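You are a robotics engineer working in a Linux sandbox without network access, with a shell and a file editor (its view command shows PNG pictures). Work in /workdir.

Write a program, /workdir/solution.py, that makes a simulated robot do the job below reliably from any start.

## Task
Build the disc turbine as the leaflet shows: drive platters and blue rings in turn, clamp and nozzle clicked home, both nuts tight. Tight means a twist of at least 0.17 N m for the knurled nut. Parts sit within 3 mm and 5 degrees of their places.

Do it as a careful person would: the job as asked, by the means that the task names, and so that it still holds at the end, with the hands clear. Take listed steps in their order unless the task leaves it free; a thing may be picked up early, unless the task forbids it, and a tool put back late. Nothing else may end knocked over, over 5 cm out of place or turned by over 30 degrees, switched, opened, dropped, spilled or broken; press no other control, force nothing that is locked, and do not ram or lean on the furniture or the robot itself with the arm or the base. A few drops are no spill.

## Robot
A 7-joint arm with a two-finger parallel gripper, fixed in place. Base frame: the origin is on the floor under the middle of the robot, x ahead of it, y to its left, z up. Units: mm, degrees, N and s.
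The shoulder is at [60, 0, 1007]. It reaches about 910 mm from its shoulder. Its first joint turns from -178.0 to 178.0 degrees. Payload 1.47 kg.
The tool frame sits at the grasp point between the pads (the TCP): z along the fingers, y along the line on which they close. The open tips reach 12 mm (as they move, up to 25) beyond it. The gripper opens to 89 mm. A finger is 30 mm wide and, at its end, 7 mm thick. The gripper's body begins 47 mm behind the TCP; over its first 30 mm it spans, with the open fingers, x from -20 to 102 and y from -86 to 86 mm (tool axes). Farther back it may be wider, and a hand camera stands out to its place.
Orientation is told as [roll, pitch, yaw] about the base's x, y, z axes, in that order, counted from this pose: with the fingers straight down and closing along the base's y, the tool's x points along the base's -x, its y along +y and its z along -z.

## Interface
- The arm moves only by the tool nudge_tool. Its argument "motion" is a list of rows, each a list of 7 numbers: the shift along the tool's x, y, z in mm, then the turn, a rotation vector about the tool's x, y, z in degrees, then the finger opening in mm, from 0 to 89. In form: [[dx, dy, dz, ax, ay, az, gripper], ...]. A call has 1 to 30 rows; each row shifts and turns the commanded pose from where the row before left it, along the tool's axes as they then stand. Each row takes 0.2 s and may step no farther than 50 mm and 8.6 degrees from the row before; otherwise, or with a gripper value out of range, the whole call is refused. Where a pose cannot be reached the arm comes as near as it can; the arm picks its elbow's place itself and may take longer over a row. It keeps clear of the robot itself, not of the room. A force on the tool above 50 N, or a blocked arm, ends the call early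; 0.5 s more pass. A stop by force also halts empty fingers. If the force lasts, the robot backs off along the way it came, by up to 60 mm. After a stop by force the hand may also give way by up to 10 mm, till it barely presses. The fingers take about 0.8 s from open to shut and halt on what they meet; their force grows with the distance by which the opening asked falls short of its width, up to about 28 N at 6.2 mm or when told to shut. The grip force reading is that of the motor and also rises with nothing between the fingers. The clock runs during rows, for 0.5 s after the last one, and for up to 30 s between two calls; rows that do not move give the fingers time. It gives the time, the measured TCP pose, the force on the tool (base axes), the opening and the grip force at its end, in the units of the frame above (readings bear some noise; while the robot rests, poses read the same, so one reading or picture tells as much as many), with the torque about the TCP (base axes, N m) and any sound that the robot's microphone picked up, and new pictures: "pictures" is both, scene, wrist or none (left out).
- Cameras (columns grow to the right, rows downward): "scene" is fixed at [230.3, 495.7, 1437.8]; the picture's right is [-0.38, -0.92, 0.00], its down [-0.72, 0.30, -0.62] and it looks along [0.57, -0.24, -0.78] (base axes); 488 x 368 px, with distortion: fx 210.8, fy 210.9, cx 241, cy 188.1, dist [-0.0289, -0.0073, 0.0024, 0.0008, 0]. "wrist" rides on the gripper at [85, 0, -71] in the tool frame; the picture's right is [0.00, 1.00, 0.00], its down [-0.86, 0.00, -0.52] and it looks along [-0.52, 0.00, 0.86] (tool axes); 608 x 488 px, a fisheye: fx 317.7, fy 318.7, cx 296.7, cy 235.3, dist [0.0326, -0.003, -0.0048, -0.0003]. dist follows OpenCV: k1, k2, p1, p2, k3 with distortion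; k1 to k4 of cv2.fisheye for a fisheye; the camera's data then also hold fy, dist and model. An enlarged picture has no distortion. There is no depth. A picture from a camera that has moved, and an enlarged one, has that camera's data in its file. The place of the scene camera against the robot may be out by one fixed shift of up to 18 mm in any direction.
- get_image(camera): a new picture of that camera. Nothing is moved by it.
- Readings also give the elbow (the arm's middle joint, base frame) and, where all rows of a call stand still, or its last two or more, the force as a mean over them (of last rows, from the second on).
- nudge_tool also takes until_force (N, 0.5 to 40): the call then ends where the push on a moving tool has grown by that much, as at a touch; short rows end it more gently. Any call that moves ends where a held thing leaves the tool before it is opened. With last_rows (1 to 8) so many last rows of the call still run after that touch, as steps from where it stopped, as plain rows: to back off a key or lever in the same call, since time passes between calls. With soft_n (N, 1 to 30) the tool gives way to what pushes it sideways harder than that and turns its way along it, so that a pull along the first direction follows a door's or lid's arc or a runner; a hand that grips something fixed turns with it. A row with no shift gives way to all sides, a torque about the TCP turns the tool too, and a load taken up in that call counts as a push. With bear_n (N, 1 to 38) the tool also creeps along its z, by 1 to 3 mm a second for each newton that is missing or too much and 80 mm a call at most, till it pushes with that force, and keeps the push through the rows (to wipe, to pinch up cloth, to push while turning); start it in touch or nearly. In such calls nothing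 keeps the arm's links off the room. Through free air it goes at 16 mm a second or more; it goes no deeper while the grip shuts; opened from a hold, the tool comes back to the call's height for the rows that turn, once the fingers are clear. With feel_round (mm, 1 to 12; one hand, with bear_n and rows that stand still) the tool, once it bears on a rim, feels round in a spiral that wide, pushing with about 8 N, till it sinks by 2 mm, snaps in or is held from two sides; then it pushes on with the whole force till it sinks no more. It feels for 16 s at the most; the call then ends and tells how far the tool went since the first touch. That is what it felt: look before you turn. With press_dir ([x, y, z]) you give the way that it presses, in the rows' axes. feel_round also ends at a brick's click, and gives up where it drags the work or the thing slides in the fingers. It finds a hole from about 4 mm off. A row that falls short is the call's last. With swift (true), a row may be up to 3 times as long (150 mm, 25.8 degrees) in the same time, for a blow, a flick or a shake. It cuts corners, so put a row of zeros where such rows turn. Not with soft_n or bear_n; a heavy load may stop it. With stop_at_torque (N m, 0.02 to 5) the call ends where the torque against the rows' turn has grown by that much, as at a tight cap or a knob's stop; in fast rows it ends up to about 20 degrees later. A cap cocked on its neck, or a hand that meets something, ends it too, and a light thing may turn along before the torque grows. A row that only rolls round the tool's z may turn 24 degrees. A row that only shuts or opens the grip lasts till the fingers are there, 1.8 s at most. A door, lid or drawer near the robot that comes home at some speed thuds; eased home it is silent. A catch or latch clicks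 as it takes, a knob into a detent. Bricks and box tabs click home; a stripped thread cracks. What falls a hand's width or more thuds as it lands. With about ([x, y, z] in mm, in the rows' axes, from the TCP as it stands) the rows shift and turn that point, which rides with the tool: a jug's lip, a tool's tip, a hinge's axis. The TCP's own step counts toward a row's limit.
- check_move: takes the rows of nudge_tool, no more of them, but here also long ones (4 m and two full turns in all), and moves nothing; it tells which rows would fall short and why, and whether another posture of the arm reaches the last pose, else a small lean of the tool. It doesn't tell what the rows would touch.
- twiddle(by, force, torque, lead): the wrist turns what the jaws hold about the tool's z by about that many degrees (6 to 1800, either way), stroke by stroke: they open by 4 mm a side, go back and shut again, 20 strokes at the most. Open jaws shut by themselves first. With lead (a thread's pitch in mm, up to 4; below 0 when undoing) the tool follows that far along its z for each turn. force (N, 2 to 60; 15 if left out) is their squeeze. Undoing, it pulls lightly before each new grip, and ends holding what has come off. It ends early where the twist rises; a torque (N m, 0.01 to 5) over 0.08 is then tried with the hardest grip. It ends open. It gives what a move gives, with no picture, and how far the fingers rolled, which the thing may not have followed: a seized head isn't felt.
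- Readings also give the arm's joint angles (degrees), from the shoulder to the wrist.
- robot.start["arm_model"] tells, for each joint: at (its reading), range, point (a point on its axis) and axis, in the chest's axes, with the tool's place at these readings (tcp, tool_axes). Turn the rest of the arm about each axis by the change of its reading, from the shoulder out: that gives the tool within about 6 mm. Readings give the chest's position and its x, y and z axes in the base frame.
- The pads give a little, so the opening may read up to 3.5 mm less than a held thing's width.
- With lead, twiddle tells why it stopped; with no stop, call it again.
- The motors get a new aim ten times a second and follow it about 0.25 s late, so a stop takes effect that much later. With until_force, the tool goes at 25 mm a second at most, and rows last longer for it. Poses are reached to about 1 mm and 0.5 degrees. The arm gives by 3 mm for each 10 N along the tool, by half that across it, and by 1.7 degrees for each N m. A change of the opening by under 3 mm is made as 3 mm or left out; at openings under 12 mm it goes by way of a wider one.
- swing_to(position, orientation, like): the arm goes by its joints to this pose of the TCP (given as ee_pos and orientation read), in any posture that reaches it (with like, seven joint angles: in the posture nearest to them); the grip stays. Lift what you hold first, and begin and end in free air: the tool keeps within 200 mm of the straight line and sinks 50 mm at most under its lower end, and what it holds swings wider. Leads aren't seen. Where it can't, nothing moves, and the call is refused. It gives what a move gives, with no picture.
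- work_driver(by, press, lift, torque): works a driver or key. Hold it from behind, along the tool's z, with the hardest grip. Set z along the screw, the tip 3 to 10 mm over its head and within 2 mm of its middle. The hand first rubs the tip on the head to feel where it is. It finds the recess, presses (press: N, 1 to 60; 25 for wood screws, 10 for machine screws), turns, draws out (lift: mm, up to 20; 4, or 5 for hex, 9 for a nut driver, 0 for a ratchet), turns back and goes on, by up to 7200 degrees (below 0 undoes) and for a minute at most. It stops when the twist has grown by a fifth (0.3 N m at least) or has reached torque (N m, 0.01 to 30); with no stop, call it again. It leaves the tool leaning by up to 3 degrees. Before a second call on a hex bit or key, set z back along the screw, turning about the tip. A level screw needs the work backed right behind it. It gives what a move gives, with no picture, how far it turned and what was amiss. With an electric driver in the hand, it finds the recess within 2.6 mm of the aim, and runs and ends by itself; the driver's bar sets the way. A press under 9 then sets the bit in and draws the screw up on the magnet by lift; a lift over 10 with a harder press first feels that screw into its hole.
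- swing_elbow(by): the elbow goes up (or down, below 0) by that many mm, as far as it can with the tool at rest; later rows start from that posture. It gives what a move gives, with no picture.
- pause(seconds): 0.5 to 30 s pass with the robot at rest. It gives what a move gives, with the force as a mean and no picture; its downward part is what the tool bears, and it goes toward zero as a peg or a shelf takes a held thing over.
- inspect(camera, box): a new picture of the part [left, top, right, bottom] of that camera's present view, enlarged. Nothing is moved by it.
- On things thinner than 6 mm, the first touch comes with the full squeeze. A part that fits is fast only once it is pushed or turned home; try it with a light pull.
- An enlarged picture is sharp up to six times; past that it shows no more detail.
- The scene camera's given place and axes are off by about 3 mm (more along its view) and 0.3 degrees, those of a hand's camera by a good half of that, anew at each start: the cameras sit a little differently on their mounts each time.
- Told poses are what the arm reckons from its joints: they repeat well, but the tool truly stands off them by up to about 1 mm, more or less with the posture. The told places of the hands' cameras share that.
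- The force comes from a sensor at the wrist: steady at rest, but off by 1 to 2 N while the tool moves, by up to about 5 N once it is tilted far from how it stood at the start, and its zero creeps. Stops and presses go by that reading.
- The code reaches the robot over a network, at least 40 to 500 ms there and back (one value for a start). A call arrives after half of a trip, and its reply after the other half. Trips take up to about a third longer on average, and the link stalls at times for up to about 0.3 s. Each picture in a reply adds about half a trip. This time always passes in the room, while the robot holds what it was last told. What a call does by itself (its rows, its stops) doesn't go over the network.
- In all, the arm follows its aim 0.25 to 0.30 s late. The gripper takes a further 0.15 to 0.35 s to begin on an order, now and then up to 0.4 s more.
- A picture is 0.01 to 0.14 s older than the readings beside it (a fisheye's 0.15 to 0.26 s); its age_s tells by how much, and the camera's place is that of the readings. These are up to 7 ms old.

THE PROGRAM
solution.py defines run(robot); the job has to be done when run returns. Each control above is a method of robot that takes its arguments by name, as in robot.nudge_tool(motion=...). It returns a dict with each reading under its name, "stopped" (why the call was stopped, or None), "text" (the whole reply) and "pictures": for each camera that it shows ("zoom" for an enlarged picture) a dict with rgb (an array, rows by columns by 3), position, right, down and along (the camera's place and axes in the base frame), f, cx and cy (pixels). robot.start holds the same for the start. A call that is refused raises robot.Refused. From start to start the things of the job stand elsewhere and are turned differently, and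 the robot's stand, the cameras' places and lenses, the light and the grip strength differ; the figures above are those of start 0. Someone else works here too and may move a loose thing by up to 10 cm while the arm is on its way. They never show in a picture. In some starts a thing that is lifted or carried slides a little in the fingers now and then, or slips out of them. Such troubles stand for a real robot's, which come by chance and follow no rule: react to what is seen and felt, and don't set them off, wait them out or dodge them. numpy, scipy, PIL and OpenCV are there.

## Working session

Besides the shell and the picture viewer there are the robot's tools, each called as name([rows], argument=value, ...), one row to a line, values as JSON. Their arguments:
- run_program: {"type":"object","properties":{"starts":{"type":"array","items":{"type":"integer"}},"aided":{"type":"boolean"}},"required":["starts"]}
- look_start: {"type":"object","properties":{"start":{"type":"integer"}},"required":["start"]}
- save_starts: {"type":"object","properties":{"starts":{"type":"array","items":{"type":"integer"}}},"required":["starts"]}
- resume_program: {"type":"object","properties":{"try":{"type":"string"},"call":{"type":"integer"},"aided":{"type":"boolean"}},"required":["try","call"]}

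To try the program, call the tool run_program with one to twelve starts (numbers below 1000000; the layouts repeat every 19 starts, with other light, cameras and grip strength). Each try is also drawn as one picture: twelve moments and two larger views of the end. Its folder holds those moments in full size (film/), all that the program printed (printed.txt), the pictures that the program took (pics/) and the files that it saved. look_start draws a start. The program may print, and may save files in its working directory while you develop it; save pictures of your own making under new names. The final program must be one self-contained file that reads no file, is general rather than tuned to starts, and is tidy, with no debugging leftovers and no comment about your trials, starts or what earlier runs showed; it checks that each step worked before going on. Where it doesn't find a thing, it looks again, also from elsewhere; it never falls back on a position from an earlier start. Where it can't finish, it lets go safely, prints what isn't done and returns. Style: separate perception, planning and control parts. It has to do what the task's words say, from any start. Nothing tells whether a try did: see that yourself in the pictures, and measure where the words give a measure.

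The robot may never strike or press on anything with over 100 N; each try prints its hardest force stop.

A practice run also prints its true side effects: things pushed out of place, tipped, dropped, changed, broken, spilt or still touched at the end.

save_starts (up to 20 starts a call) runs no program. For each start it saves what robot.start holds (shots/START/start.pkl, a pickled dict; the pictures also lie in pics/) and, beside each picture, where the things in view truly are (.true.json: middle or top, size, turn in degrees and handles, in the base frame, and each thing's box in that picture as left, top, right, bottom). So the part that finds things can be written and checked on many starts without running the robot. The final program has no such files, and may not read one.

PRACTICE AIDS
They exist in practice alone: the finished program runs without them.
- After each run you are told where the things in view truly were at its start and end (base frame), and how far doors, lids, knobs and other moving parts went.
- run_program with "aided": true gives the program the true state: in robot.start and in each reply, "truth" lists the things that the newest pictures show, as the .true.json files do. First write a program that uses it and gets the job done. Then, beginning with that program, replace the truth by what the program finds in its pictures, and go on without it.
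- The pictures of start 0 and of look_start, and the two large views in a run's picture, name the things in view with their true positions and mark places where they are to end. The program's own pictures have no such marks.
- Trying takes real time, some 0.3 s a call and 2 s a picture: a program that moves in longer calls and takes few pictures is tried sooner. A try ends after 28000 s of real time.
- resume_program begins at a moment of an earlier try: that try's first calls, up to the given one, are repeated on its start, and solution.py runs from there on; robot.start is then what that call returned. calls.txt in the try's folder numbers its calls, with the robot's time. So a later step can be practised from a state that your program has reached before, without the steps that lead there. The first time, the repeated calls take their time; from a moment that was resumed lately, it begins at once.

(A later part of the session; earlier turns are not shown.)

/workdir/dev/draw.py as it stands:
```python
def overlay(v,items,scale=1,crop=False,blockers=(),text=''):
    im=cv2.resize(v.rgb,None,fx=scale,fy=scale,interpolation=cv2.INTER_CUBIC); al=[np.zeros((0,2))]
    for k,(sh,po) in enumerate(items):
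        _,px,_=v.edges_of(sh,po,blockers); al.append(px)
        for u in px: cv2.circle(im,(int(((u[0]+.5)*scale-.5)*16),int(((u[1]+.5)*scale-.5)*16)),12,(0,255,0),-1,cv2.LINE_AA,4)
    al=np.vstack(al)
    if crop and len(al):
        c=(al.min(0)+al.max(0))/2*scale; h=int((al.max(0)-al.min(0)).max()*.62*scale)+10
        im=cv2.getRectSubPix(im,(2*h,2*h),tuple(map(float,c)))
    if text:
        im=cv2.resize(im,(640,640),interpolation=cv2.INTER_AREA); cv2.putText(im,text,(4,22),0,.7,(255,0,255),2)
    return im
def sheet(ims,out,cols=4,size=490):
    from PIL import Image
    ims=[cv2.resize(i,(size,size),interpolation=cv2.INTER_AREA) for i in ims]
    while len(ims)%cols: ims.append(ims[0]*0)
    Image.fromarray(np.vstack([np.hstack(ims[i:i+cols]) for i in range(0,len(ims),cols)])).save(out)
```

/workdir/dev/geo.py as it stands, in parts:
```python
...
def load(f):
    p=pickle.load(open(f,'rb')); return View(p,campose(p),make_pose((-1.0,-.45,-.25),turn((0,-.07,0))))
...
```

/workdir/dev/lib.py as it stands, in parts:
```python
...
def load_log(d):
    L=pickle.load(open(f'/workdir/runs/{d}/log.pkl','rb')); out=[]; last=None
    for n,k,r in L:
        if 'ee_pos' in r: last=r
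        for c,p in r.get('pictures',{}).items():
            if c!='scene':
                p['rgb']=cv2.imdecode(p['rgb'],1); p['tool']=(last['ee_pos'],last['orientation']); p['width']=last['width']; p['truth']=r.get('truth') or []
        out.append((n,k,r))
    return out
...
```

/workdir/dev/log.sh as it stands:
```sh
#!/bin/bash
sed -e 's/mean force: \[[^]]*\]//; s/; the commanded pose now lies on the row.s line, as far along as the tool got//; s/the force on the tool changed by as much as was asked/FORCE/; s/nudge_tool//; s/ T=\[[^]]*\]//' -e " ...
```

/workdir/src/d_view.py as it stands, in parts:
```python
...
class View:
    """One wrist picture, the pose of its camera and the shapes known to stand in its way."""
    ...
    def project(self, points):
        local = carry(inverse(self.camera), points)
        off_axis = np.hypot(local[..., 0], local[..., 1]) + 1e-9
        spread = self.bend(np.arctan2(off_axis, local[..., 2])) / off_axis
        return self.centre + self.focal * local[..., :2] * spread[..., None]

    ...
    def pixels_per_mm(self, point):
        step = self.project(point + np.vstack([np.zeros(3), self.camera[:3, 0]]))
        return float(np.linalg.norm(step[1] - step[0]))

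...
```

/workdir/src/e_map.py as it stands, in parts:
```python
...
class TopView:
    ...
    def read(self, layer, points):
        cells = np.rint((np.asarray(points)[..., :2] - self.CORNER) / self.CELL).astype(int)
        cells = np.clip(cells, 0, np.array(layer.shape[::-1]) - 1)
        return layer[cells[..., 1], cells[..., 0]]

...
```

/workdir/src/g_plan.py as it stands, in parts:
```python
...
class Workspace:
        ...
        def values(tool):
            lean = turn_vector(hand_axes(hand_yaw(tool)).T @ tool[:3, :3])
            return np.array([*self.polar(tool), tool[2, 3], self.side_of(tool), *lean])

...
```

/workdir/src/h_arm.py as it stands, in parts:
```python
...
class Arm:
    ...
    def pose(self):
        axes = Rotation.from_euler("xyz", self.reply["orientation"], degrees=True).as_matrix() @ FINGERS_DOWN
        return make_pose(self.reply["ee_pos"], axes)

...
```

run_program(starts=[51,40,41,42], aided=true)

```text
start 51: the program ran to its end; ended at 1713 s after 541 calls; force stops 0; side effects: none; picture: runs/014_start51/film.png
truly, at the start (base frame, mm): turbine base middle [529.0, 261.0, 779.0], turned 145.0 degrees; rotor hub middle [264.0, 235.0, 759.0], turned -85.0 degrees; drive platter middle [296.0, 379.0, 762.0], turned -41.0 degrees; spacer ring middle [524.0, 70.0, 760.0], turned -47.0 degrees; drive platter middle [394.0, 351.0, 762.0], turned -41.0 degrees; spacer ring middle [566.0, 109.0, 760.0], turned -47.0 degrees; drive platter middle [353.0, 444.0, 762.0], turned -41.0 degrees; spacer ring middle [609.0, 149.0, 760.0], turned -47.0 degrees; drive platter middle [451.0, 416.0, 762.0], turned -41.0 degrees; spacer ring middle [651.0, 188.0, 760.0], turned -47.0 degrees; drive platter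 middle [410.0, 509.0, 762.0], turned -41.0 degrees; turbine casing middle [624.0, -19.0, 762.0], turned -132.0 degrees; turbine cover middle [797.0, 145.0, 751.0], turned -49.0 degrees; platter clamp middle [387.0, 200.0, 745.0], turned -162.0 degrees; air nozzle middle [747.0, 291.0, 756.0], turned -159.0 degrees; knurled nut middle [684.0, 365.0, 750.0], turned 92.0 degrees
truly, at the end (base frame, mm): turbine base middle [529.0, 261.0, 779.0], turned 145.0 degrees; rotor hub middle [529.0, 260.0, 778.0], turned -98.0 degrees; drive platter middle [529.0, 260.0, 764.0], turned -37.0 degrees; drive platter middle [529.0, 260.0, 769.0], turned -17.0 degrees; drive platter middle [529.0, 260.0, 775.0], turned -26.0 degrees; drive platter middle [529.0, 260.0, 780.0], turned -56.0 degrees; drive platter middle [529.0, 260.0, 786.0], turned -76.0 degrees; turbine casing middle [523.0, 253.0, 777.0], turned -35.0 degrees; turbine cover middle [797.0, 145.0, 751.0], turned -49.0 degrees; platter clamp middle [529.0, 260.0, 793.0], turned -157.0 degrees; air nozzle middle [458.0, 153.0, 747.0], turned -28.0 degrees; knurled nut middle [684.0, 365.0, 750.0], turned 92.0 degrees; knurled nut middle [600.0, 342.0, 750.0], turned 10.0 degrees; ring holder middle [604.0, 145.0, 751.0], turned -47.0 degrees; platter holder middle [388.0, 414.0, 753.0], turned -41.0 degrees; pack cover middle [797.0, 5.0, 744.0], turned 45.0 degrees
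.2, 85.2] F=[0.1, 0.3, 0.1] T=[-0.03, -0.01, -0.02] w=88.9 g=0.1 J=[-111, 7, 132, 134, -6, 51, 120] mean force: [0.2, 0.24, 0.16]
#540 r2 inspect
   stray nozzle near [457. 145. 756.] score 0.20 mid [460.38 151.28 748.14] tilt 96 19s
Giving up: the nozzle was not found. Not done: nozzle, cover, nut 1, nut 2.
#541 r13 nudge_tool {'motion': 4} t=1712.9 p=[454.3, 144.2, 939.9] o=[-0.1, -0.2, 85.3] F=[0.5, 0.1, 0.1] T=[-0.01, 0.04, -0.03] w=88.9 g=0.0 J=[-115, 11, 137, 130, -8, 58, 122] 
                                                                                                                                                                                                                                                                                                                                                                                                                                                                                                                                                                                                                                                                                                                                                                                                                                                                                                                                                                                                                                                                                                                                                                                                                                                                                                                                                                                                                                                                                                                                                                                                                                                                                                                                                                                                                                                                                                                                                                                       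                                                                                real 2552 calls 542

start 40: the program ran to its end; ended at 753 s after 333 calls; force stops 0; side effects: none; picture: runs/014_start40/film.png
truly, at the start (base frame, mm): turbine base middle [465.0, 284.0, 779.0], turned -53.0 degrees; rotor hub middle [234.0, 310.0, 759.0], turned -70.0 degrees; drive platter middle [278.0, 440.0, 762.0], turned -44.0 degrees; spacer ring middle [499.0, 119.0, 760.0], turned -45.0 degrees; drive platter middle [374.0, 407.0, 762.0], turned -44.0 degrees; spacer ring middle [540.0, 161.0, 760.0], turned -45.0 degrees; drive platter middle [338.0, 502.0, 762.0], turned -44.0 degrees; spacer ring middle [581.0, 202.0, 760.0], turned -45.0 degrees; drive platter middle [434.0, 469.0, 762.0], turned -44.0 degrees; spacer ring middle [622.0, 243.0, 760.0], turned -45.0 degrees; drive platter middle [398.0, 564.0, 762.0], turned -44.0 degrees; turbine casing middle [606.0, 40.0, 762.0], turned 144.0 degrees; turbine cover middle [740.0, 227.0, 751.0], turned 53.0 degrees; platter clamp middle [424.0, 168.0, 745.0], turned 143.0 degrees; air nozzle middle [340.0, 283.0, 756.0], turned -135.0 degrees; knurled nut middle [557.0, 405.0, 750.0], turned -108.0 degrees
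truly, at the end (base frame, mm): turbine base middle [465.0, 284.0, 779.0], turned -52.0 degrees; drive platter middle [465.0, 283.0, 764.0], turned -56.0 degrees; drive platter middle [465.0, 283.0, 769.0], turned -46.0 degrees; drive platter middle [465.0, 284.0, 775.0], turned -47.0 degrees; drive platter middle [466.0, 283.0, 780.0], turned -57.0 degrees; drive platter middle [466.0, 284.0, 786.0], turned -77.0 degrees; turbine casing middle [473.0, 290.0, 777.0], turned 128.0 degrees; turbine cover middle [465.0, 284.0, 811.0], turned 127.0 degrees; air nozzle middle [506.0, 315.0, 807.0], turned -112.0 degrees; knurled nut middle [496.0, 242.0, 816.0], turned -146.0 degrees; knurled nut middle [433.0, 325.0, 816.0], turned -146.0 degrees; platter holder middle [371.0, 470.0, 753.0], turned -44.0 degrees; ring holder middle [576.0, 197.0, 751.0], turned -45.0 degrees; leaflet middle [706.0, 543.0, 873.0], turned -41.0 degrees
50, -91] mean force: [0.16, 0.05, 0.26]
#332 r2 inspect
       truth drive platter [465, 283, 769, 0] y-46.0; knurled nut [433, 325, 816, 0] y-146.0
     fit nut score 0.79 at [432.34 325.52 805.48] yaw 126.9 tilt 0.6 change [-0.95  0.04 -6.96  0.54  0.14 -0.  ]
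   error [-0.98  0.14  0.04] 0.6
The turbine is built.
#333 r1 nudge_tool {'motion': 5} t=752.8 p=[432.0, 325.6, 940.1] o=[0.4, -1.1, -43.0] F=[0.1, 0.0, 0.2] T=[0.0, 0.02, -0.02] w=34.8 g=0.1 J=[21, 6, 21, 115, -4, 59, -93] 
                                                                                                                                                                                                                                                                                                                                                                                                                                                                                                                                                                                                                                                                                                                                                                                                                                                                                                                                                                                                                                                                                                                                                                                                                                                                                                                                                                                                                                                                                                                                                                                                                                                                                                                                                                                                                                                                                                                                                                                                                                                                       real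 1773 calls 334

start 41: the program ran to its end; ended at 791 s after 336 calls; force stops 0; side effects: none; picture: runs/014_start41/film.png
truly, at the start (base frame, mm): turbine base middle [500.0, 368.0, 779.0], turned -45.0 degrees; rotor hub middle [132.0, 406.0, 759.0], turned -44.0 degrees; drive platter middle [194.0, 454.0, 762.0], turned -45.0 degrees; spacer ring middle [468.0, 136.0, 760.0], turned -43.0 degrees; drive platter middle [289.0, 420.0, 762.0], turned -45.0 degrees; spacer ring middle [507.0, 179.0, 760.0], turned -43.0 degrees; drive platter middle [255.0, 515.0, 762.0], turned -45.0 degrees; spacer ring middle [547.0, 221.0, 760.0], turned -43.0 degrees; drive platter middle [350.0, 481.0, 762.0], turned -45.0 degrees; spacer ring middle [587.0, 264.0, 760.0], turned -43.0 degrees; drive platter middle [315.0, 576.0, 762.0], turned -45.0 degrees; turbine casing middle [588.0, 85.0, 762.0], turned -122.0 degrees; turbine cover middle [715.0, 185.0, 751.0], turned 32.0 degrees; platter clamp middle [338.0, 305.0, 745.0], turned -27.0 degrees; air nozzle middle [678.0, 316.0, 756.0], turned 104.0 degrees; knurled nut middle [507.0, 529.0, 750.0], turned -112.0 degrees
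truly, at the end (base frame, mm): turbine base middle [500.0, 368.0, 779.0], turned -45.0 degrees; drive platter middle [500.0, 368.0, 764.0], turned -149.0 degrees; drive platter middle [500.0, 368.0, 769.0], turned -40.0 degrees; drive platter middle [500.0, 369.0, 775.0], turned -100.0 degrees; drive platter middle [500.0, 368.0, 780.0], turned -60.0 degrees; drive platter middle [499.0, 368.0, 786.0], turned -69.0 degrees; turbine casing middle [493.0, 362.0, 777.0], turned -45.0 degrees; turbine cover middle [499.0, 368.0, 811.0], turned 135.0 degrees; platter clamp middle [500.0, 368.0, 794.0], turned -11.0 degrees; air nozzle middle [464.0, 332.0, 807.0], turned 75.0 degrees; knurled nut middle [463.0, 404.0, 816.0], turned -149.0 degrees; knurled nut middle [536.0, 331.0, 816.0], turned 179.0 degrees; platter holder middle [287.0, 483.0, 753.0], turned -45.0 degrees; ring holder middle [543.0, 217.0, 751.0], turned -43.0 degrees; leaflet middle [679.0, 575.0, 873.0], turned -44.0 degrees
w=34.9 g=0.1 J=[38, 24, 8, 100, -4, 56, -86] mean force: [0.13, 0.16, -0.51]
#335 r2 inspect
       truth knurled nut [463, 404, 816, 0] y-149.0
     fit nut score 0.78 at [462.38 405.31 806.05] yaw 135.2 tilt 0.8 change [-0.71  0.78 -6.28  0.63  0.49  0.  ]
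   error [-0.8   0.9   0.72] 0.8
The turbine is built.
#336 r2 nudge_tool {'motion': 5} t=791.3 p=[463.8, 402.7, 939.8] o=[0.1, -0.4, -46.0] F=[-0.1, 0.3, -0.4] T=[-0.08, -0.02, -0.01] w=34.9 g=0.0 J=[37, 20, 9, 95, -4, 65, -86] 
                                                                                                                                                                                                                                                                                                                                                                                                                                                                                                                                                                                                                                                                                                                                                                                                                                                                                                                                                                                                                                                                                                                                                                                                                                                                                                                                                                                                                                                                                                                                                                                                                                                                                                                                                                                                                                                                                                                                                                                                                                                                       real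 1846 calls 337

start 42: the program ran to its end; ended at 1015 s after 374 calls; force stops 0; side effects: none; picture: runs/014_start42/film.png
truly, at the start (base frame, mm): turbine base middle [524.0, 336.0, 779.0], turned -55.0 degrees; rotor hub middle [383.0, 229.0, 759.0], turned 50.0 degrees; drive platter middle [229.0, 416.0, 762.0], turned -47.0 degrees; spacer ring middle [522.0, 126.0, 760.0], turned -42.0 degrees; drive platter middle [323.0, 378.0, 762.0], turned -47.0 degrees; spacer ring middle [561.0, 169.0, 760.0], turned -42.0 degrees; drive platter middle [292.0, 475.0, 762.0], turned -47.0 degrees; spacer ring middle [600.0, 212.0, 760.0], turned -42.0 degrees; drive platter middle [386.0, 437.0, 762.0], turned -47.0 degrees; spacer ring middle [639.0, 255.0, 760.0], turned -42.0 degrees; drive platter middle [354.0, 534.0, 762.0], turned -47.0 degrees; turbine casing middle [590.0, 48.0, 762.0], turned -122.0 degrees; turbine cover middle [700.0, 140.0, 751.0], turned -53.0 degrees; platter clamp middle [454.0, 572.0, 745.0], turned -104.0 degrees; air nozzle middle [480.0, 190.0, 756.0], turned 159.0 degrees; knurled nut middle [444.0, 245.0, 750.0], turned -19.0 degrees
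truly, at the end (base frame, mm): turbine base middle [525.0, 336.0, 779.0], turned -55.0 degrees; drive platter middle [525.0, 336.0, 764.0], turned -143.0 degrees; drive platter middle [525.0, 336.0, 769.0], turned -53.0 degrees; drive platter middle [525.0, 336.0, 775.0], turned -53.0 degrees; drive platter middle [525.0, 336.0, 780.0], turned -63.0 degrees; drive platter middle [524.0, 335.0, 786.0], turned -72.0 degrees; turbine casing middle [517.0, 331.0, 777.0], turned -55.0 degrees; turbine cover middle [525.0, 336.0, 811.0], turned -55.0 degrees; platter clamp middle [525.0, 336.0, 793.0], turned -109.0 degrees; air nozzle middle [483.0, 307.0, 808.0], turned 125.0 degrees; knurled nut middle [495.0, 378.0, 816.0], turned -5.0 degrees; knurled nut middle [554.0, 293.0, 816.0], turned -53.0 degrees; platter holder middle [323.0, 441.0, 753.0], turned -47.0 degrees; ring holder middle [596.0, 208.0, 751.0], turned -42.0 degrees; leaflet middle [769.0, 511.0, 873.0], turned -40.0 degrees
.0 g=0.0 J=[5, 32, 44, 98, -26, 60, -100] mean force: [-0.32, -0.13, -0.39]
#373 r2 inspect
       truth knurled nut [495, 378, 816, 0] y-5.0
     fit nut score 0.74 at [493.21 379.24 806.58] yaw 125.1 tilt 0.7 change [-0.88  0.57 -5.96  0.23  0.69  0.  ]
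   error [-1.01  0.62  1.04] 0.7
The turbine is built.
#374 r2 nudge_tool {'motion': 5} t=1014.9 p=[494.1, 378.2, 940.4] o=[0.1, -0.1, -22.9] F=[-0.3, -0.2, -0.6] T=[0.04, -0.06, -0.02] w=35.0 g=0.1 J=[4, 29, 47, 93, -22, 68, -102] 
                                                                                                                                                                                                                                                                                                                                                                                                                                                                                                                                                                                                                                                                                                                                                                                                                                                                                                                                                                                                                                                                                                                                                                                                                                                                                                                                                                                                                                                                                                                                                                                                                                                                                                                                                                                                                                                                                                                                                                                                                                                                       real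 2226 calls 375
```

```bash
cd /workdir && cat > dev/sum.sh <<'E'
#!/bin/bash
# one line per step
for r in "$@"; do echo "--- $r"; grep -h '^==\|   lower\|   error\|   stray\|^[a-zGT][a-z]* \?[0-9a-z]*:\|Traceback\|heard' $r/printed.txt | sed 's/^#.*heard: /!/; s/   lower \[ *[-0-9.]* *[-0-9.]* *\([-0-9.]*\) *\]/\1/; s/   error/E/; s/; the commanded pose.*//' | tr -s ' ' | tr '\n' ' ' | sed 's/==/\n/g' | cut -c1-${W:-200}; echo; done
E
chmod +x dev/sum.sh; W=700 dev/sum.sh runs/014_*
```

```text
--- runs/014_start40

 hub 37.3 0.5 0.4 E [ 0.47 -0.21 -0.05] 0.1 
 platter 1 19.1 -1. -0.1 E [-0.18 -0.53 0.4 ] 0.2 
 ring 1 14.3 -1. 3. 3. E [-0.17 -0.87 0.41] 0.2 
 platter 2 20.6 -0.7 0.4 E [-0.13 -0.57 0.56] 0.1 
 ring 2 15.7 0.3 0.1 E [-0.15 -0.67 -0.13] 0.2 
 platter 3 20.2 -0.8 0.4 E [-0.38 0.27 0.19] 0.1 
 ring 3 15.8 0.9 0.6 E [-0.35 -0.07 0.34] 0.5 
 platter 4 21.9 0.6 -0. E [ 0.07 -0.64 0.24] 0.1 
 ring 4 16. 0.5 0.4 E [-0.19 -0.82 -0.18] 0.1 
 platter 5 19.9 0.2 0.5 E [ 0.26 -0.25 0.3 ] 0.1 
 clamp 18.1 -0.6 1.3 !snap E [ 0.01 -0.21 0.59] 0.2 
 casing 41.5 -0.5 -0.5 E [-0.12 0.71 -0.59] 0.2 
 nozzle 31.4 0.2 6.8 !snap E [ 0.82 -0.37 -0.03] 0.4 
 cover 22.8 0.6 -0.2 E [ 1.2 0.25 -0.29] 0.1 
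 nut 1 20.1 -1.3 12.2 11.2 12.3 14. 6. E [-1.23 -0.05 0.35] 0.9 
 nut 2 20.2 -0.8 12.3 6.6 E [-0.98 0.14 0.04] 0.6 

--- runs/014_start41

 hub 36.2 -0.9 -0.5 E [ 0.45 0.15 -0.08] 0.1 
 platter 1 20.8 0.1 25.5 0. E [0.32 0.39 0.37] 0.2 
 ring 1 16. 0.7 0.8 E [ 0.11 -0.82 0.03] 0.3 
 platter 2 20.3 -0.7 0.9 E [ 0.24 -0.44 0.64] 0.1 
 ring 2 16.5 0.3 0.8 E [-0.05 0.13 -0.02] 0.3 
 platter 3 21.9 0.3 0. E [0.45 0.25 0.31] 0.3 
 ring 3 16.2 0.5 0.9 E [ 0.13 0.32 -0.18] 0.2 
 platter 4 22.1 1.3 8.6 9. 9.2 8.8 -0. E [ 0.32 -0.24 0.09] 0.2 
 ring 4 15.5 -0.4 1. E [ 0.28 -0.14 0.36] 0.1 
 platter 5 20.2 -0.1 2.5 E [-0.09 0.26 -0.51] 0.1 
 clamp 18.9 1.7 1.4 !snap !pop E [-0.26 -0.37 1.62] 0.1 
 casing 41.3 -1.3 -0.2 E [-0.19 -0.58 -0.94] 0.1 
 nozzle 30.7 -0.6 6.3 !snap E [ 1.09 1.08 -0.02] 1.1 
 cover 22.7 -0.8 -0.9 E [-0.02 -0.19 -0.56] 0.1 
 nut 1 20.3 -0.2 6. E [-0.32 -0.01 -0.25] 0.4 
 nut 2 20.4 -1. 5.9 E [-0.8 0.9 0.72] 0.8 

--- runs/014_start42

 hub 36.9 -0.7 31.6 32.2 31.9 -0.3 E [-0.33 0.16 -0.14] 0.1 
 platter 1 20.6 -0.3 0.3 E [-0.4 -0.18 0.66] 0.2 
 ring 1 15. -0.9 2.1 E [-0.38 -0.71 0.48] 0.2 
 platter 2 20.4 -0.7 0.5 E [-0.45 -1.14 0.48] 0.0 
 ring 2 15.8 0.1 0.3 E [ 0.98 -0.77 0.73] 0.3 
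 platter 3 21.2 0.8 0. E [ 0.51 -0.81 0.6 ] 0.1 
 ring 3 15.6 0.1 0.7 E [ 0.82 -0.69 0.35] 0.2 
 platter 4 21.7 0.7 0.4 E [ 0.97 -0.12 0.14] 0.1 
 ring 4 16. 1. 0. E [ 1.28 -0.58 0.17] 0.0 
 platter 5 20.1 -0. -0.3 E [-0.2 -0.72 0.14] 0.1 
 clamp 18.5 0.4 1.6 !snap E [ 0.6 -0.43 0.72] 0.2 
 casing 42.7 -0.2 0.6 E [-0.21 -0.14 -0.37] 0.1 
 nozzle 30.3 -0.9 7.5 6.3 !snap E [0.99 0.84 0.17] 1.0 
 cover 23.1 -0.9 -0.2 E [ 0.94 0.4 -0.34] 0.1 
 nut 1 21. 1. 5.9 E [-0.45 0.35 0.41] 0.6 
 nut 2 20.1 nut 2: it is no longer where it was seen  stray nut near [444. 245. 755.] score 0.15 mid [477.89 258.76 799.14] tilt 107 15s  stray nut near [462. 180. 758.] score 0.64 mid [462.5 179.41 750.37] tilt 0 7s 21.6 0.2 13. 6.2 E [-1.01 0.62 1.04] 0.7 

--- runs/014_start51

 hub 36.2 -0.8 -0.1 E [ 0.05 -0.44 -0.43] 0.3 
 platter 1 21. 0.3 26.7 0.3 E [0.56 0.03 0.49] 0.3 
 ring 1 14.5 -0.8 2.7 E [ 0.33 -0.33 0.35] 0.2 
 platter 2 20.2 -0.4 1.6 E [0.93 0.26 0.51] 0.2 
 ring 2 16.1 0. 1.8 E [ 0.11 -0.52 0.7 ] 0.1 
 platter 3 21.8 0.9 0.4 E [-0.08 -0.17 0.56] 0.3 
 ring 3 14.8 -0.5 1.8 E [0.37 0.12 0.22] 0.2 
 platter 4 21.3 0.2 0. E [-0.15 0.17 0.42] 0.2 
 ring 4 14.5 -0.5 1.9 E [-0.01 -0.29 -0.05] 0.2 
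 platter 5 21.1 -0.2 2.9 E [0.28 0.29 0.43] 0.2 
 clamp 17. -0.5 4.6 4.7 4.9 1.4 !snap E [-0.15 0.56 0.26] 0.2 
 casing 41.8 -0.5 -0.5 E [ 0.07 -0.12 -0.6 ] 0.2 
 nozzle 29.1 -0.5 5.9 nozzle: it is not on its seat  stray nozzle near [500. 218. 790.] score 0.32 mid [500.03 221.38 784.78] tilt 13 16s  stray nozzle near [900. 27. 756.] score 0.22 mid [915.13 24.88 742.33] tilt 137 9s  stray nozzle near [456. 148. 744.] score 0.21 mid [457.11 148.32 748.18] tilt 108 9s  stray nozzle near [504. 206. 744.] score 0.33 mid [503.96 220.75 789.76] tilt 154 10s  stray nozzle near [388. 516. 761.] score 0.22 mid [409.56 498.83 745.25] tilt 121 9s  stray nozzle near [418. 494. 744.] score 0.26 mid [415.96 494.78 754.16] tilt 123 9s  stray nozzle near [ 765. -111. 756.] score 0.20 mid [ 779.33 -108.21 740.44] tilt 153 8s  stray nozzle near [356. 664. 744.] score 0
```

```bash
cd /workdir && sed -i 's/; s\/ T=[^;]*;/;/' dev/log.sh; sh() { dev/log.sh runs/$1 | sed -n "/== $2/,/$3/p" | sed 's/ J=\[[^]]*\]//; s/ t=[0-9.]*//' | cut -c1-190 | tail -n +$4; }; sh 014_start41 clamp error 12; sh 014_start51 nozzle "not on its" 11;  sh 014_start40 clamp error 15; sh 014_start40 nozzle error 16
```

```text
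dev/log.sh: line 2: unexpected EOF while looking for matching `''
dev/log.sh: line 2: unexpected EOF while looking for matching `''
dev/log.sh: line 2: unexpected EOF while looking for matching `''
dev/log.sh: line 2: unexpected EOF while looking for matching `''
```

```bash
cd /workdir && cat > dev/log.sh <<'E'
#!/bin/bash
# log.sh run step end-pattern first-line
sed -n "/== $2/,/$3/p" /workdir/runs/$1/printed.txt | sed -e 's/mean force: \[[^]]*\]//; s/; the commanded pose.*//; s/the force on the tool changed by as much as was asked/FORCE/; s/nudge_tool//; s/ J=\[[^]]*\]//; s/ t=[0-9.]*//; s/ r[0-9]* / /' -e "s/'motion': //; s/'until_force'/uf/; s/, /,/g; s/ g=[0-9.]*//; s/  */ /g" | grep -v 'inspect$\|get_image$' | cut -c1-${W:-190} | tail -n +${4:-1}
E
dev/log.sh 014_start41 clamp error 12; dev/log.sh 014_start51 nozzle "not on its" 11; dev/log.sh 014_start40 clamp error 15; dev/log.sh 014_start40 nozzle error 16
```

```text
#202 {10} p=[500.8,368.2,880.5] o=[-0.1,0.0,123.0] F=[0.2,-0.3,-0.4] T=[0.03,0.02,-0.01] w=32.8 
 truth platter clamp [500,369,858,0] y-11.0
 fit clamp score 0.79 at [500.75 368.58 852.43] yaw 15.4 tilt 0.1 change [-0.44 -0.12 0.2 0.11 -0.01 0. ]
 fit base score 0.85 at [499.95 367.68 738.99] yaw 135.3 tilt 0.0 change [ 0. 0.05 -0.35 0. -0. 0. ]
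 fit base score 0.85 at [499.95 367.68 738.99] yaw 135.3 tilt 0.0 change [ 0. 0.05 -0.35 0. -0. 0. ]
#205 {26,uf: 6.0} p=[500.2,367.4,816.2] o=[-0.1,0.0,123.0] F=[0.2,0.1,-0.1] T=[-0.01,0.03,0.0] w=32.8 stopped in row 24: FORCE
 lower [-0.3 -0.1 1.4]
#206 {2} p=[500.2,367.4,816.0] o=[-0.3,-0.1,123.0] F=[0.1,0.1,4.1] T=[-0.02,0.07,-0.01] w=32.8 
#207 {2} p=[500.2,367.3,816.0] o=[-0.4,-0.1,123.0] F=[0.2,0.5,6.8] T=[0.0,0.06,0.0] w=32.8 
#208 {2} p=[500.2,367.2,815.9] o=[-0.6,-0.2,123.0] F=[-0.3,0.5,11.0] T=[-0.03,0.1,0.0] w=32.8 
#209 {2} p=[500.2,367.3,815.7] o=[-0.7,-0.1,122.9] F=[-1.1,-1.1,14.3] T=[-0.04,0.08,0.0] w=32.8 
#210 {2} p=[500.2,367.3,814.9] o=[-1.1,-0.2,122.9] F=[0.5,0.4,15.2] T=[-0.01,0.05,-0.01] w=32.8 
#211 {2} p=[500.1,367.0,812.0] o=[-1.2,-0.2,122.9] F=[2.0,1.7,14.7] T=[0.01,0.03,0.0] w=32.8 
#212 {2} p=[500.2,366.9,811.5] o=[-1.0,-0.2,122.9] F=[-0.7,-0.4,19.4] T=[-0.07,0.15,0.0] w=32.8 
#213 {2} p=[500.2,367.0,811.6] o=[-1.0,-0.2,122.8] F=[0.1,-0.8,22.1] T=[-0.08,0.14,0.0] w=32.8 
#214 {2} p=[499.6,366.7,810.9] o=[-1.1,-0.2,122.8] F=[-0.6,0.6,25.2] T=[-0.12,0.21,-0.02] w=32.8 heard: snap
#215 {5} p=[499.7,366.7,812.1] o=[-1.0,-0.3,122.8] F=[0.5,0.5,2.8] T=[-0.04,0.08,-0.01] w=32.8 heard: pop
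#216 {1} p=[500.1,366.8,810.7] o=[-1.0,-0.2,122.8] F=[1.0,-0.2,1.4] T=[-0.04,0.08,0.0] w=44.9 
#217 {7} p=[499.2,366.4,879.3] o=[-1.1,-0.3,122.8] F=[0.2,-0.2,-0.5] T=[0.0,0.01,0.0] w=44.9 
 truth platter clamp [500,368,794,0] y-11.0
 fit clamp score 0.92 at [500.14 367.45 788.38] yaw 135.3 tilt 0.1 change [-0.26 -0.36 -5.38 -0.09 0.02 0. ]
 error [-0.26 -0.37 1.62] 0.1
 lower [-0. 0.4 -0.5]
#232 {1} p=[744.5,289.6,775.6] o=[-0.1,9.8,-159.6] F=[0.3,-0.1,0.4] T=[0.01,0.03,0.0] w=14.1 
#233 {10} p=[744.3,290.0,879.3] o=[-0.1,9.8,-159.7] F=[0.3,-0.2,-0.4] T=[0.03,0.01,0.0] w=14.1 
#234 {13} p=[499.5,216.3,879.5] o=[-0.1,10.0,-95.4] F=[-0.1,0.2,-0.1] T=[-0.03,-0.04,-0.01] w=14.1 
 truth air nozzle [499,219,859,0] y-95.0
 fit nozzle score 0.54 at [499.81 217.36 841.51] yaw 84.9 tilt 0.3 change [-0.68 0.2 0.58 -0.15 -0.05 -0.35]
 fit base score 0.69 at [528.93 260.01 739.4 ] yaw 144.9 tilt 0.0 change [ 0.01 0.08 0.17 -0.01 0.01 0.18]
 fit base score 0.69 at [528.93 260.01 739.4 ] yaw 144.9 tilt 0.0 change [ 0.01 0.08 0.17 -0.01 0.01 0.18]
#237 {23,uf: 6.0} p=[499.8,217.3,833.9] o=[-0.1,10.0,-95.4] F=[-0.3,0.1,0.9] T=[-0.02,-0.02,-0.02] w=14.1 stopped in row 19: FORCE
 lower [0.4 0. 5.9]
#238 {1} p=[499.8,217.3,833.8] o=[-0.1,9.9,-95.4] F=[0.0,0.0,-0.2] T=[0.0,-0.01,0.0] w=26.0 
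#239 {6} p=[499.3,216.3,879.4] o=[-0.1,10.0,-95.4] F=[0.0,0.1,-0.2] T=[-0.02,-0.03,-0.02] w=26.0 
 fit nozzle score 0.15 at [499.51 218.97 789.25] yaw -5.0 tilt 2.6 change [ 0.03 1.45 -7.81 -2.43 1.03 30.25]
nozzle: it is not on its seat
 fit base score 0.84 at [464.92 284.21 739.26] yaw 127.2 tilt 0.0 change [-0.15 -0.16 -0.17 0. 0.01 0.02]
 fit base score 0.84 at [464.93 284.21 739.26] yaw 127.2 tilt 0.0 change [-0.14 -0.17 -0.17 0. 0.01 0.02]
#194 {27,uf: 6.0} p=[466.2,283.9,814.0] o=[0.1,0.1,119.8] F=[-0.6,0.2,1.0] T=[-0.04,-0.01,0.0] w=32.8 stopped in row 26: FORCE
 lower [ 0.3 -0.3 1.3]
#195 {2} p=[465.8,283.8,814.0] o=[-0.1,0.1,119.8] F=[0.3,0.3,4.9] T=[-0.02,0.01,-0.01] w=32.8 
#196 {2} p=[465.9,283.9,813.9] o=[-0.2,0.0,119.8] F=[-1.3,-0.6,9.0] T=[-0.04,0.0,-0.01] w=32.8 
#197 {2} p=[466.0,283.9,813.8] o=[-0.4,0.0,119.8] F=[-1.2,-0.5,13.1] T=[-0.04,0.05,0.0] w=32.8 
#198 {2} p=[465.5,283.8,812.9] o=[-0.4,0.0,119.8] F=[-0.9,0.3,14.9] T=[-0.12,0.12,-0.01] w=32.8 heard: snap
#199 {3} p=[465.4,283.8,812.9] o=[-0.3,0.0,119.8] F=[0.4,0.9,1.4] T=[-0.02,-0.02,0.0] w=32.8 
#200 {1} p=[465.2,283.4,812.6] o=[-0.3,0.0,119.8] F=[-0.2,0.2,0.8] T=[-0.03,-0.02,0.0] w=44.7 
#201 {7} p=[466.1,282.7,880.3] o=[-0.4,0.0,119.8] F=[-0.4,0.2,0.4] T=[-0.02,-0.05,-0.01] w=44.7 
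 truth platter clamp [466,284,793,0] y170.0
 fit clamp score 0.93 at [465.4 283.79 787.48] yaw 127.2 tilt 0.2 change [ 0.02 -0.21 -6.41 0.02 0.17 0. ]
 error [ 0.01 -0.21 0.59] 0.2
 fit nozzle score 0.49 at [505.27 315.86 844.68] yaw 67.0 tilt 0.1 change [-0.16 0.52 -0.17 -0.2 -0.3 0.19]
 fit base score 0.67 at [464.98 284.38 739.61] yaw 127.2 tilt 0.0 change [-0.12 0.36 0.17 0.01 -0. 0.02]
 fit base score 0.67 at [464.97 284.39 739.61] yaw 127.2 tilt 0.0 change [-0.13 0.36 0.17 0.01 -0. 0.02]
#229 {24,uf: 6.0} p=[507.1,316.1,832.4] o=[0.1,0.2,127.7] F=[-0.1,0.3,1.3] T=[-0.05,0.02,0.0] w=14.0 stopped in row 21: FORCE
 lower [1.2 0. 6.8]
#230 {2} p=[506.7,316.0,832.4] o=[-0.2,0.2,127.7] F=[1.1,1.0,3.3] T=[0.01,-0.04,0.0] w=14.0 
#231 {2} p=[506.6,315.9,832.0] o=[-0.3,0.2,127.7] F=[-0.1,0.3,8.2] T=[-0.06,0.03,0.0] w=14.0 
#232 {2} p=[506.3,316.0,831.9] o=[-0.4,0.3,127.7] F=[-0.4,-0.4,10.9] T=[-0.08,-0.04,0.0] w=14.0 
#233 {2} p=[506.0,315.5,829.7] o=[-0.5,0.2,127.7] F=[-0.9,0.2,10.7] T=[-0.04,-0.07,0.0] w=14.0 
#234 {2} p=[506.2,315.6,829.2] o=[-0.5,0.2,127.7] F=[-1.4,-0.1,13.7] T=[-0.09,0.01,0.0] w=14.0 
#235 {2} p=[506.1,315.6,825.5] o=[-0.5,0.2,127.7] F=[-0.5,0.3,12.0] T=[-0.06,0.04,0.01] w=14.0 heard: snap
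#236 {3} p=[506.0,315.5,825.6] o=[-0.4,0.2,127.6] F=[-0.1,0.3,1.0] T=[-0.04,-0.01,0.0] w=14.0 
#237 {1} p=[506.6,315.5,825.5] o=[-0.4,0.2,127.6] F=[-0.2,0.1,0.2] T=[-0.03,-0.02,0.0] w=26.0 
#238 {7} p=[507.0,316.1,880.4] o=[-0.4,0.2,127.6] F=[-0.3,0.2,0.1] T=[-0.03,-0.04,-0.01] w=26.0 
 truth air nozzle [507,316,807,0] y-112.0
 fit nozzle score 0.62 at [506.21 315.67 790.21] yaw 127.0 tilt 0.4 change [ 0.8 -0.49 -7.03 0.44 -0.07 -0.36]
 error [ 0.82 -0.37 -0.03] 0.4
```

```bash
cd /workdir && cat > dev/pics.py <<'E'
exec(open('/workdir/dev/lib.py').read())
ims=[]
for a in sys.argv[1:]:
    d,ns=a.split(':'); L=pickle.load(open(f'/workdir/runs/{d}/log.pkl','rb'))
    for n in ns.split(','):
        p=list(L[int(n)][2]['pictures'].values())[0]; im=cv2.imdecode(p['rgb'],1).copy(); cv2.putText(im,n,(4,24),0,.8,(255,0,255),2); ims.append(im)
sheet(ims,'/tmp/a.png',min(len(ims),int(os.environ.get('C',3))),int(os.environ.get('S',420)))
E
python3 dev/pics.py 014_start51:235,240,242 014_start41:218,203 014_start40:202; dev/log.sh 014_start41 clamp 'fit base' | head -11
```

```text
== clamp
 grasps 48 cost 0.6 lean 0 side 68 0.1s
#195 {8} p=[338.3,305.4,880.3] o=[-0.1,-0.1,107.6] F=[0.2,-0.1,-0.3] T=[-0.02,0.02,-0.01] w=44.9 
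 fit clamp score 0.91 at [338.26 305.06 739.2 ] yaw -0.0 tilt 0.0 change [-0.01 0.05 -0.13 0. 0. 0. ]
#197 {23,uf: 6.0} p=[338.4,305.2,784.4] o=[-0.1,0.0,107.6] F=[0.2,-0.2,-0.3] T=[0.01,0.03,-0.01] w=44.9 
 lower [ 0.1 0.1 18.9]
 fit clamp score 0.91 at [338.68 304.5 739.23] yaw 0.0 tilt 0.0 change [ 0.42 -0.56 0.03 0. 0. 0. ]
#199 {7,uf: 6.0} p=[339.0,304.7,767.2] o=[-0.1,-0.1,107.6] F=[0.2,0.0,-0.4] T=[-0.03,0.03,0.01] w=44.9 
 lower [0.3 0.2 1.7]
#200 {1} p=[339.0,304.7,767.1] o=[-0.1,0.0,107.6] F=[0.2,0.1,-0.3] T=[-0.02,0.03,0.01] w=32.8 
#201 {11} p=[338.9,304.1,881.8] o=[-0.1,-0.1,107.6] F=[0.3,-0.1,-0.6] T=[-0.01,0.04,-0.01] w=32.8 Traceback (most recent call last):
  File "/workdir/dev/pics.py", line 6, in <module>
    p=list(L[int(n)][2]['pictures'].values())[0]; im=cv2.imdecode(p['rgb'],1).copy(); cv2.putText(im,n,(4,24),0,.8,(255,0,255),2); ims.append(im)
      ~~~~~~~~~~~~~~~~~~~~~~~~~~~~~~~~~~~~~~~^^^
IndexError: list index out of range
```

View /tmp/a.png

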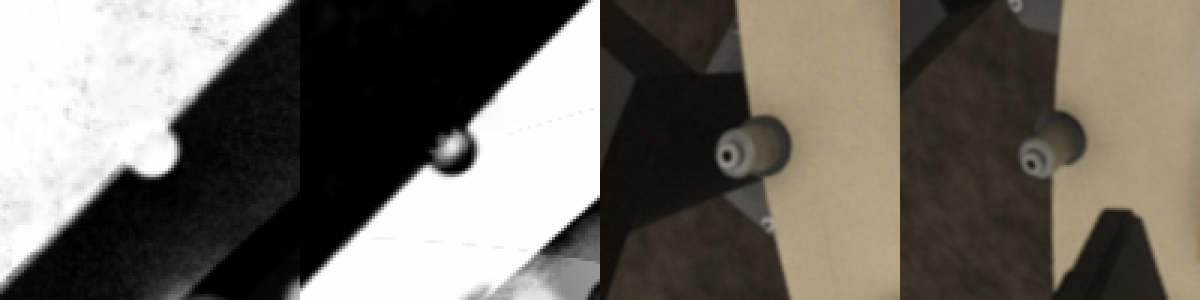

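```bash
cd /workdir && sed -i "s/        p=list(L\[int(n)\]/        while not L[int(n)][2]['pictures']: n=str(int(n)+1)\n        p=list(L[int(n)]/" dev/pics.py; grep -B3 'stray nozzle near \[456. 148' runs/014_start51/printed.txt | cut -c1-100 | head -4; n=$(grep -B3 'stray nozzle near \[456. 148' runs/014_start51/printed.txt | grep inspect | head -1 | sed 's/#\([0-9]*\).*/\1/'); python3 dev/pics.py 014_start51:235,240,$n 014_start41:218,203 014_start40:202
```

```text
#275 r6 nudge_tool {'motion': 30} t=671.6 p=[453.5, 146.3, 899.8] o=[0.0, 0.1, -47.5] F=[-0.1, -0.3,
#276 r1 nudge_tool {'motion': 3} t=673.1 p=[453.5, 146.1, 899.7] o=[-0.1, 0.1, -44.8] F=[0.2, 0.2, -
#277 r2 inspect
   stray nozzle near [456. 148. 744.] score 0.21 mid [457.11 148.32 748.18] tilt 108 9s
```

View /tmp/a.png

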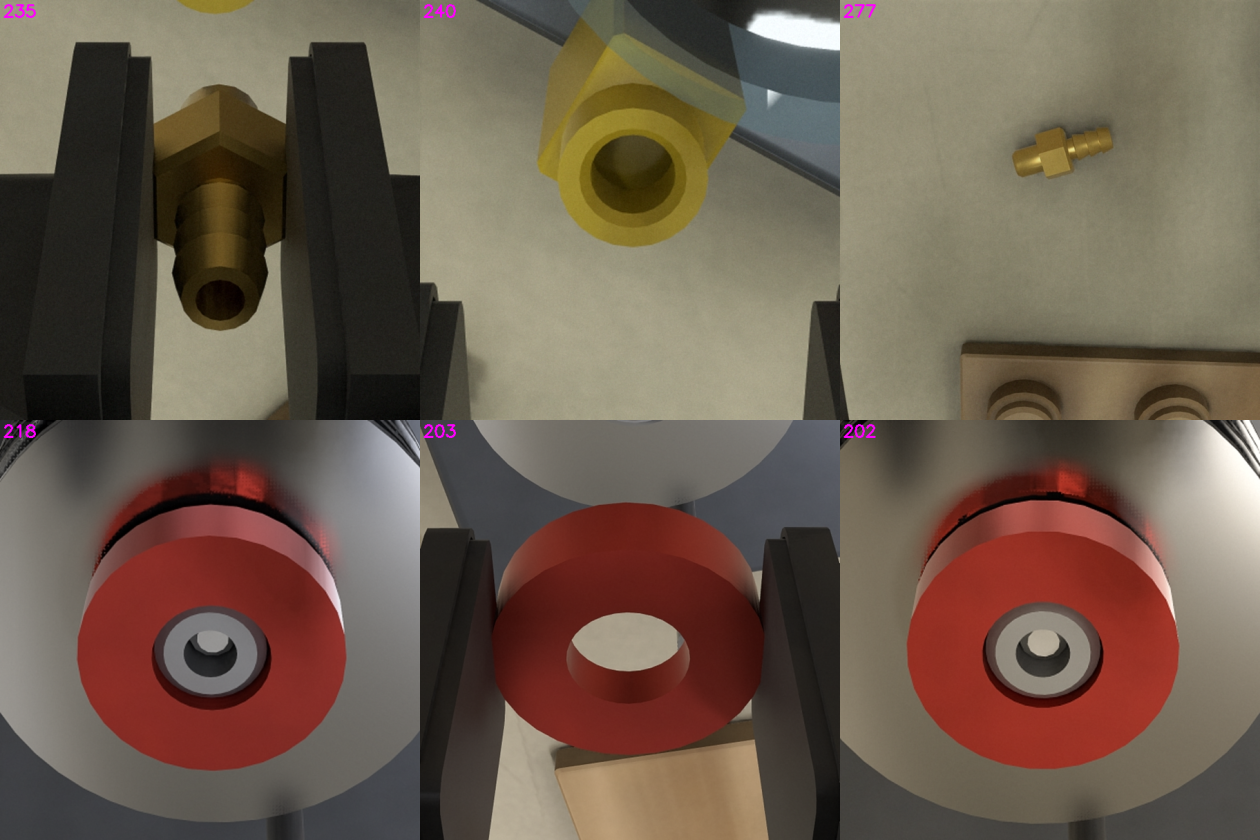

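```bash
cd /workdir && for a in "014_start41:platter 4" "014_start42:hub" "014_start51:clamp" "014_start40:nut 1" "014_start40:nut 2" "014_start41:platter 1" "014_start51:platter 1" "014_start42:nozzle"; do echo "$a: $(dev/log.sh ${a%%:*} "${a##*:}" error | grep 'lower' | tail -n +3 | tr '\n' ' ')"; done; for r in 009_start25 009_start27 014_start40 014_start41 014_start42 014_start51; do echo $r $(sed -n '/== clamp/,/== cover/p' runs/$r/printed.txt | grep -o 'w=[0-9.]* g=[0-9.]*' | awk -F'g=' '$2>5' | sort -u | sed -n '1p;$p' | tr '\n' ' '); done
cat > /tmp/t.py <<'E'
exec(open('dev/lib.py').read())
S=pickle.load(open('runs/014_start51/strays.pkl','rb')); s=S[2]
ims=[]
for rgb,f,c,cam,tool in s['views']:
    v=View(cv2.imdecode(rgb,1),f,c,None,cam,[]); u=v.project(np.array([458,151,747.])); print(v.pixels_per_mm(np.array([458,151,747.])))
    ims.append(cv2.resize(cv2.getRectSubPix(v.rgb,(160,160),tuple(map(float,u))),(640,640),interpolation=cv2.INTER_CUBIC))
sheet(ims,'/tmp/a.png',2,640)
E
python3 /tmp/t.py
```

```text
014_start41:platter 4:  lower [ 0.4 -0.1 8.6]  lower [ 0.4 -0.2 9. ]  lower [ 0.1 -0.3 9.2]  lower [ 0.5 -0.1 8.8]  lower [ 0.3 0.6 -0. ] 
014_start42:hub:  lower [ 0.2 0. 31.6]  lower [ 0.2 0.1 32.2]  lower [-0.6 0.3 31.9]  lower [ 0. -0.3 -0.3] 
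014_start51:clamp:  lower [0.5 0.4 4.6]  lower [0.5 0.4 4.7]  lower [0.2 0.7 4.9]  lower [0.4 0.2 1.4] 
014_start40:nut 1:  lower [ 1. -0.5 12.2]  lower [ 0.2 -0.3 11.2]  lower [ 0.5 -0.5 12.3]  lower [ 0.6 0.7 14. ]  lower [-0.3 -0.8 6. ] 
014_start40:nut 2:  lower [-0.8 0.2 12.3]  lower [-0.9 0.5 6.6] 
014_start41:platter 1:  lower [ 0.2 -0.2 25.5]  lower [0.3 0.1 0. ] 
014_start51:platter 1:  lower [ 0.5 0.9 26.7]  lower [0.1 0.4 0.3] 
014_start42:nozzle:  lower [0.4 0.5 7.5]  lower [0.3 0.6 6.3] 
009_start25 w=14.0 g=27.5 w=79.9 g=28.0
009_start27 w=14.0 g=27.3 w=80.0 g=27.9
014_start40 w=14.0 g=19.1 w=80.1 g=27.7
014_start41 w=13.9 g=21.3 w=80.1 g=27.7
014_start42 w=14.1 g=18.4 w=80.2 g=27.5
014_start51 w=14.1 g=23.7 w=80.1 g=24.8
5.41643547033874
4.518098890060855
```

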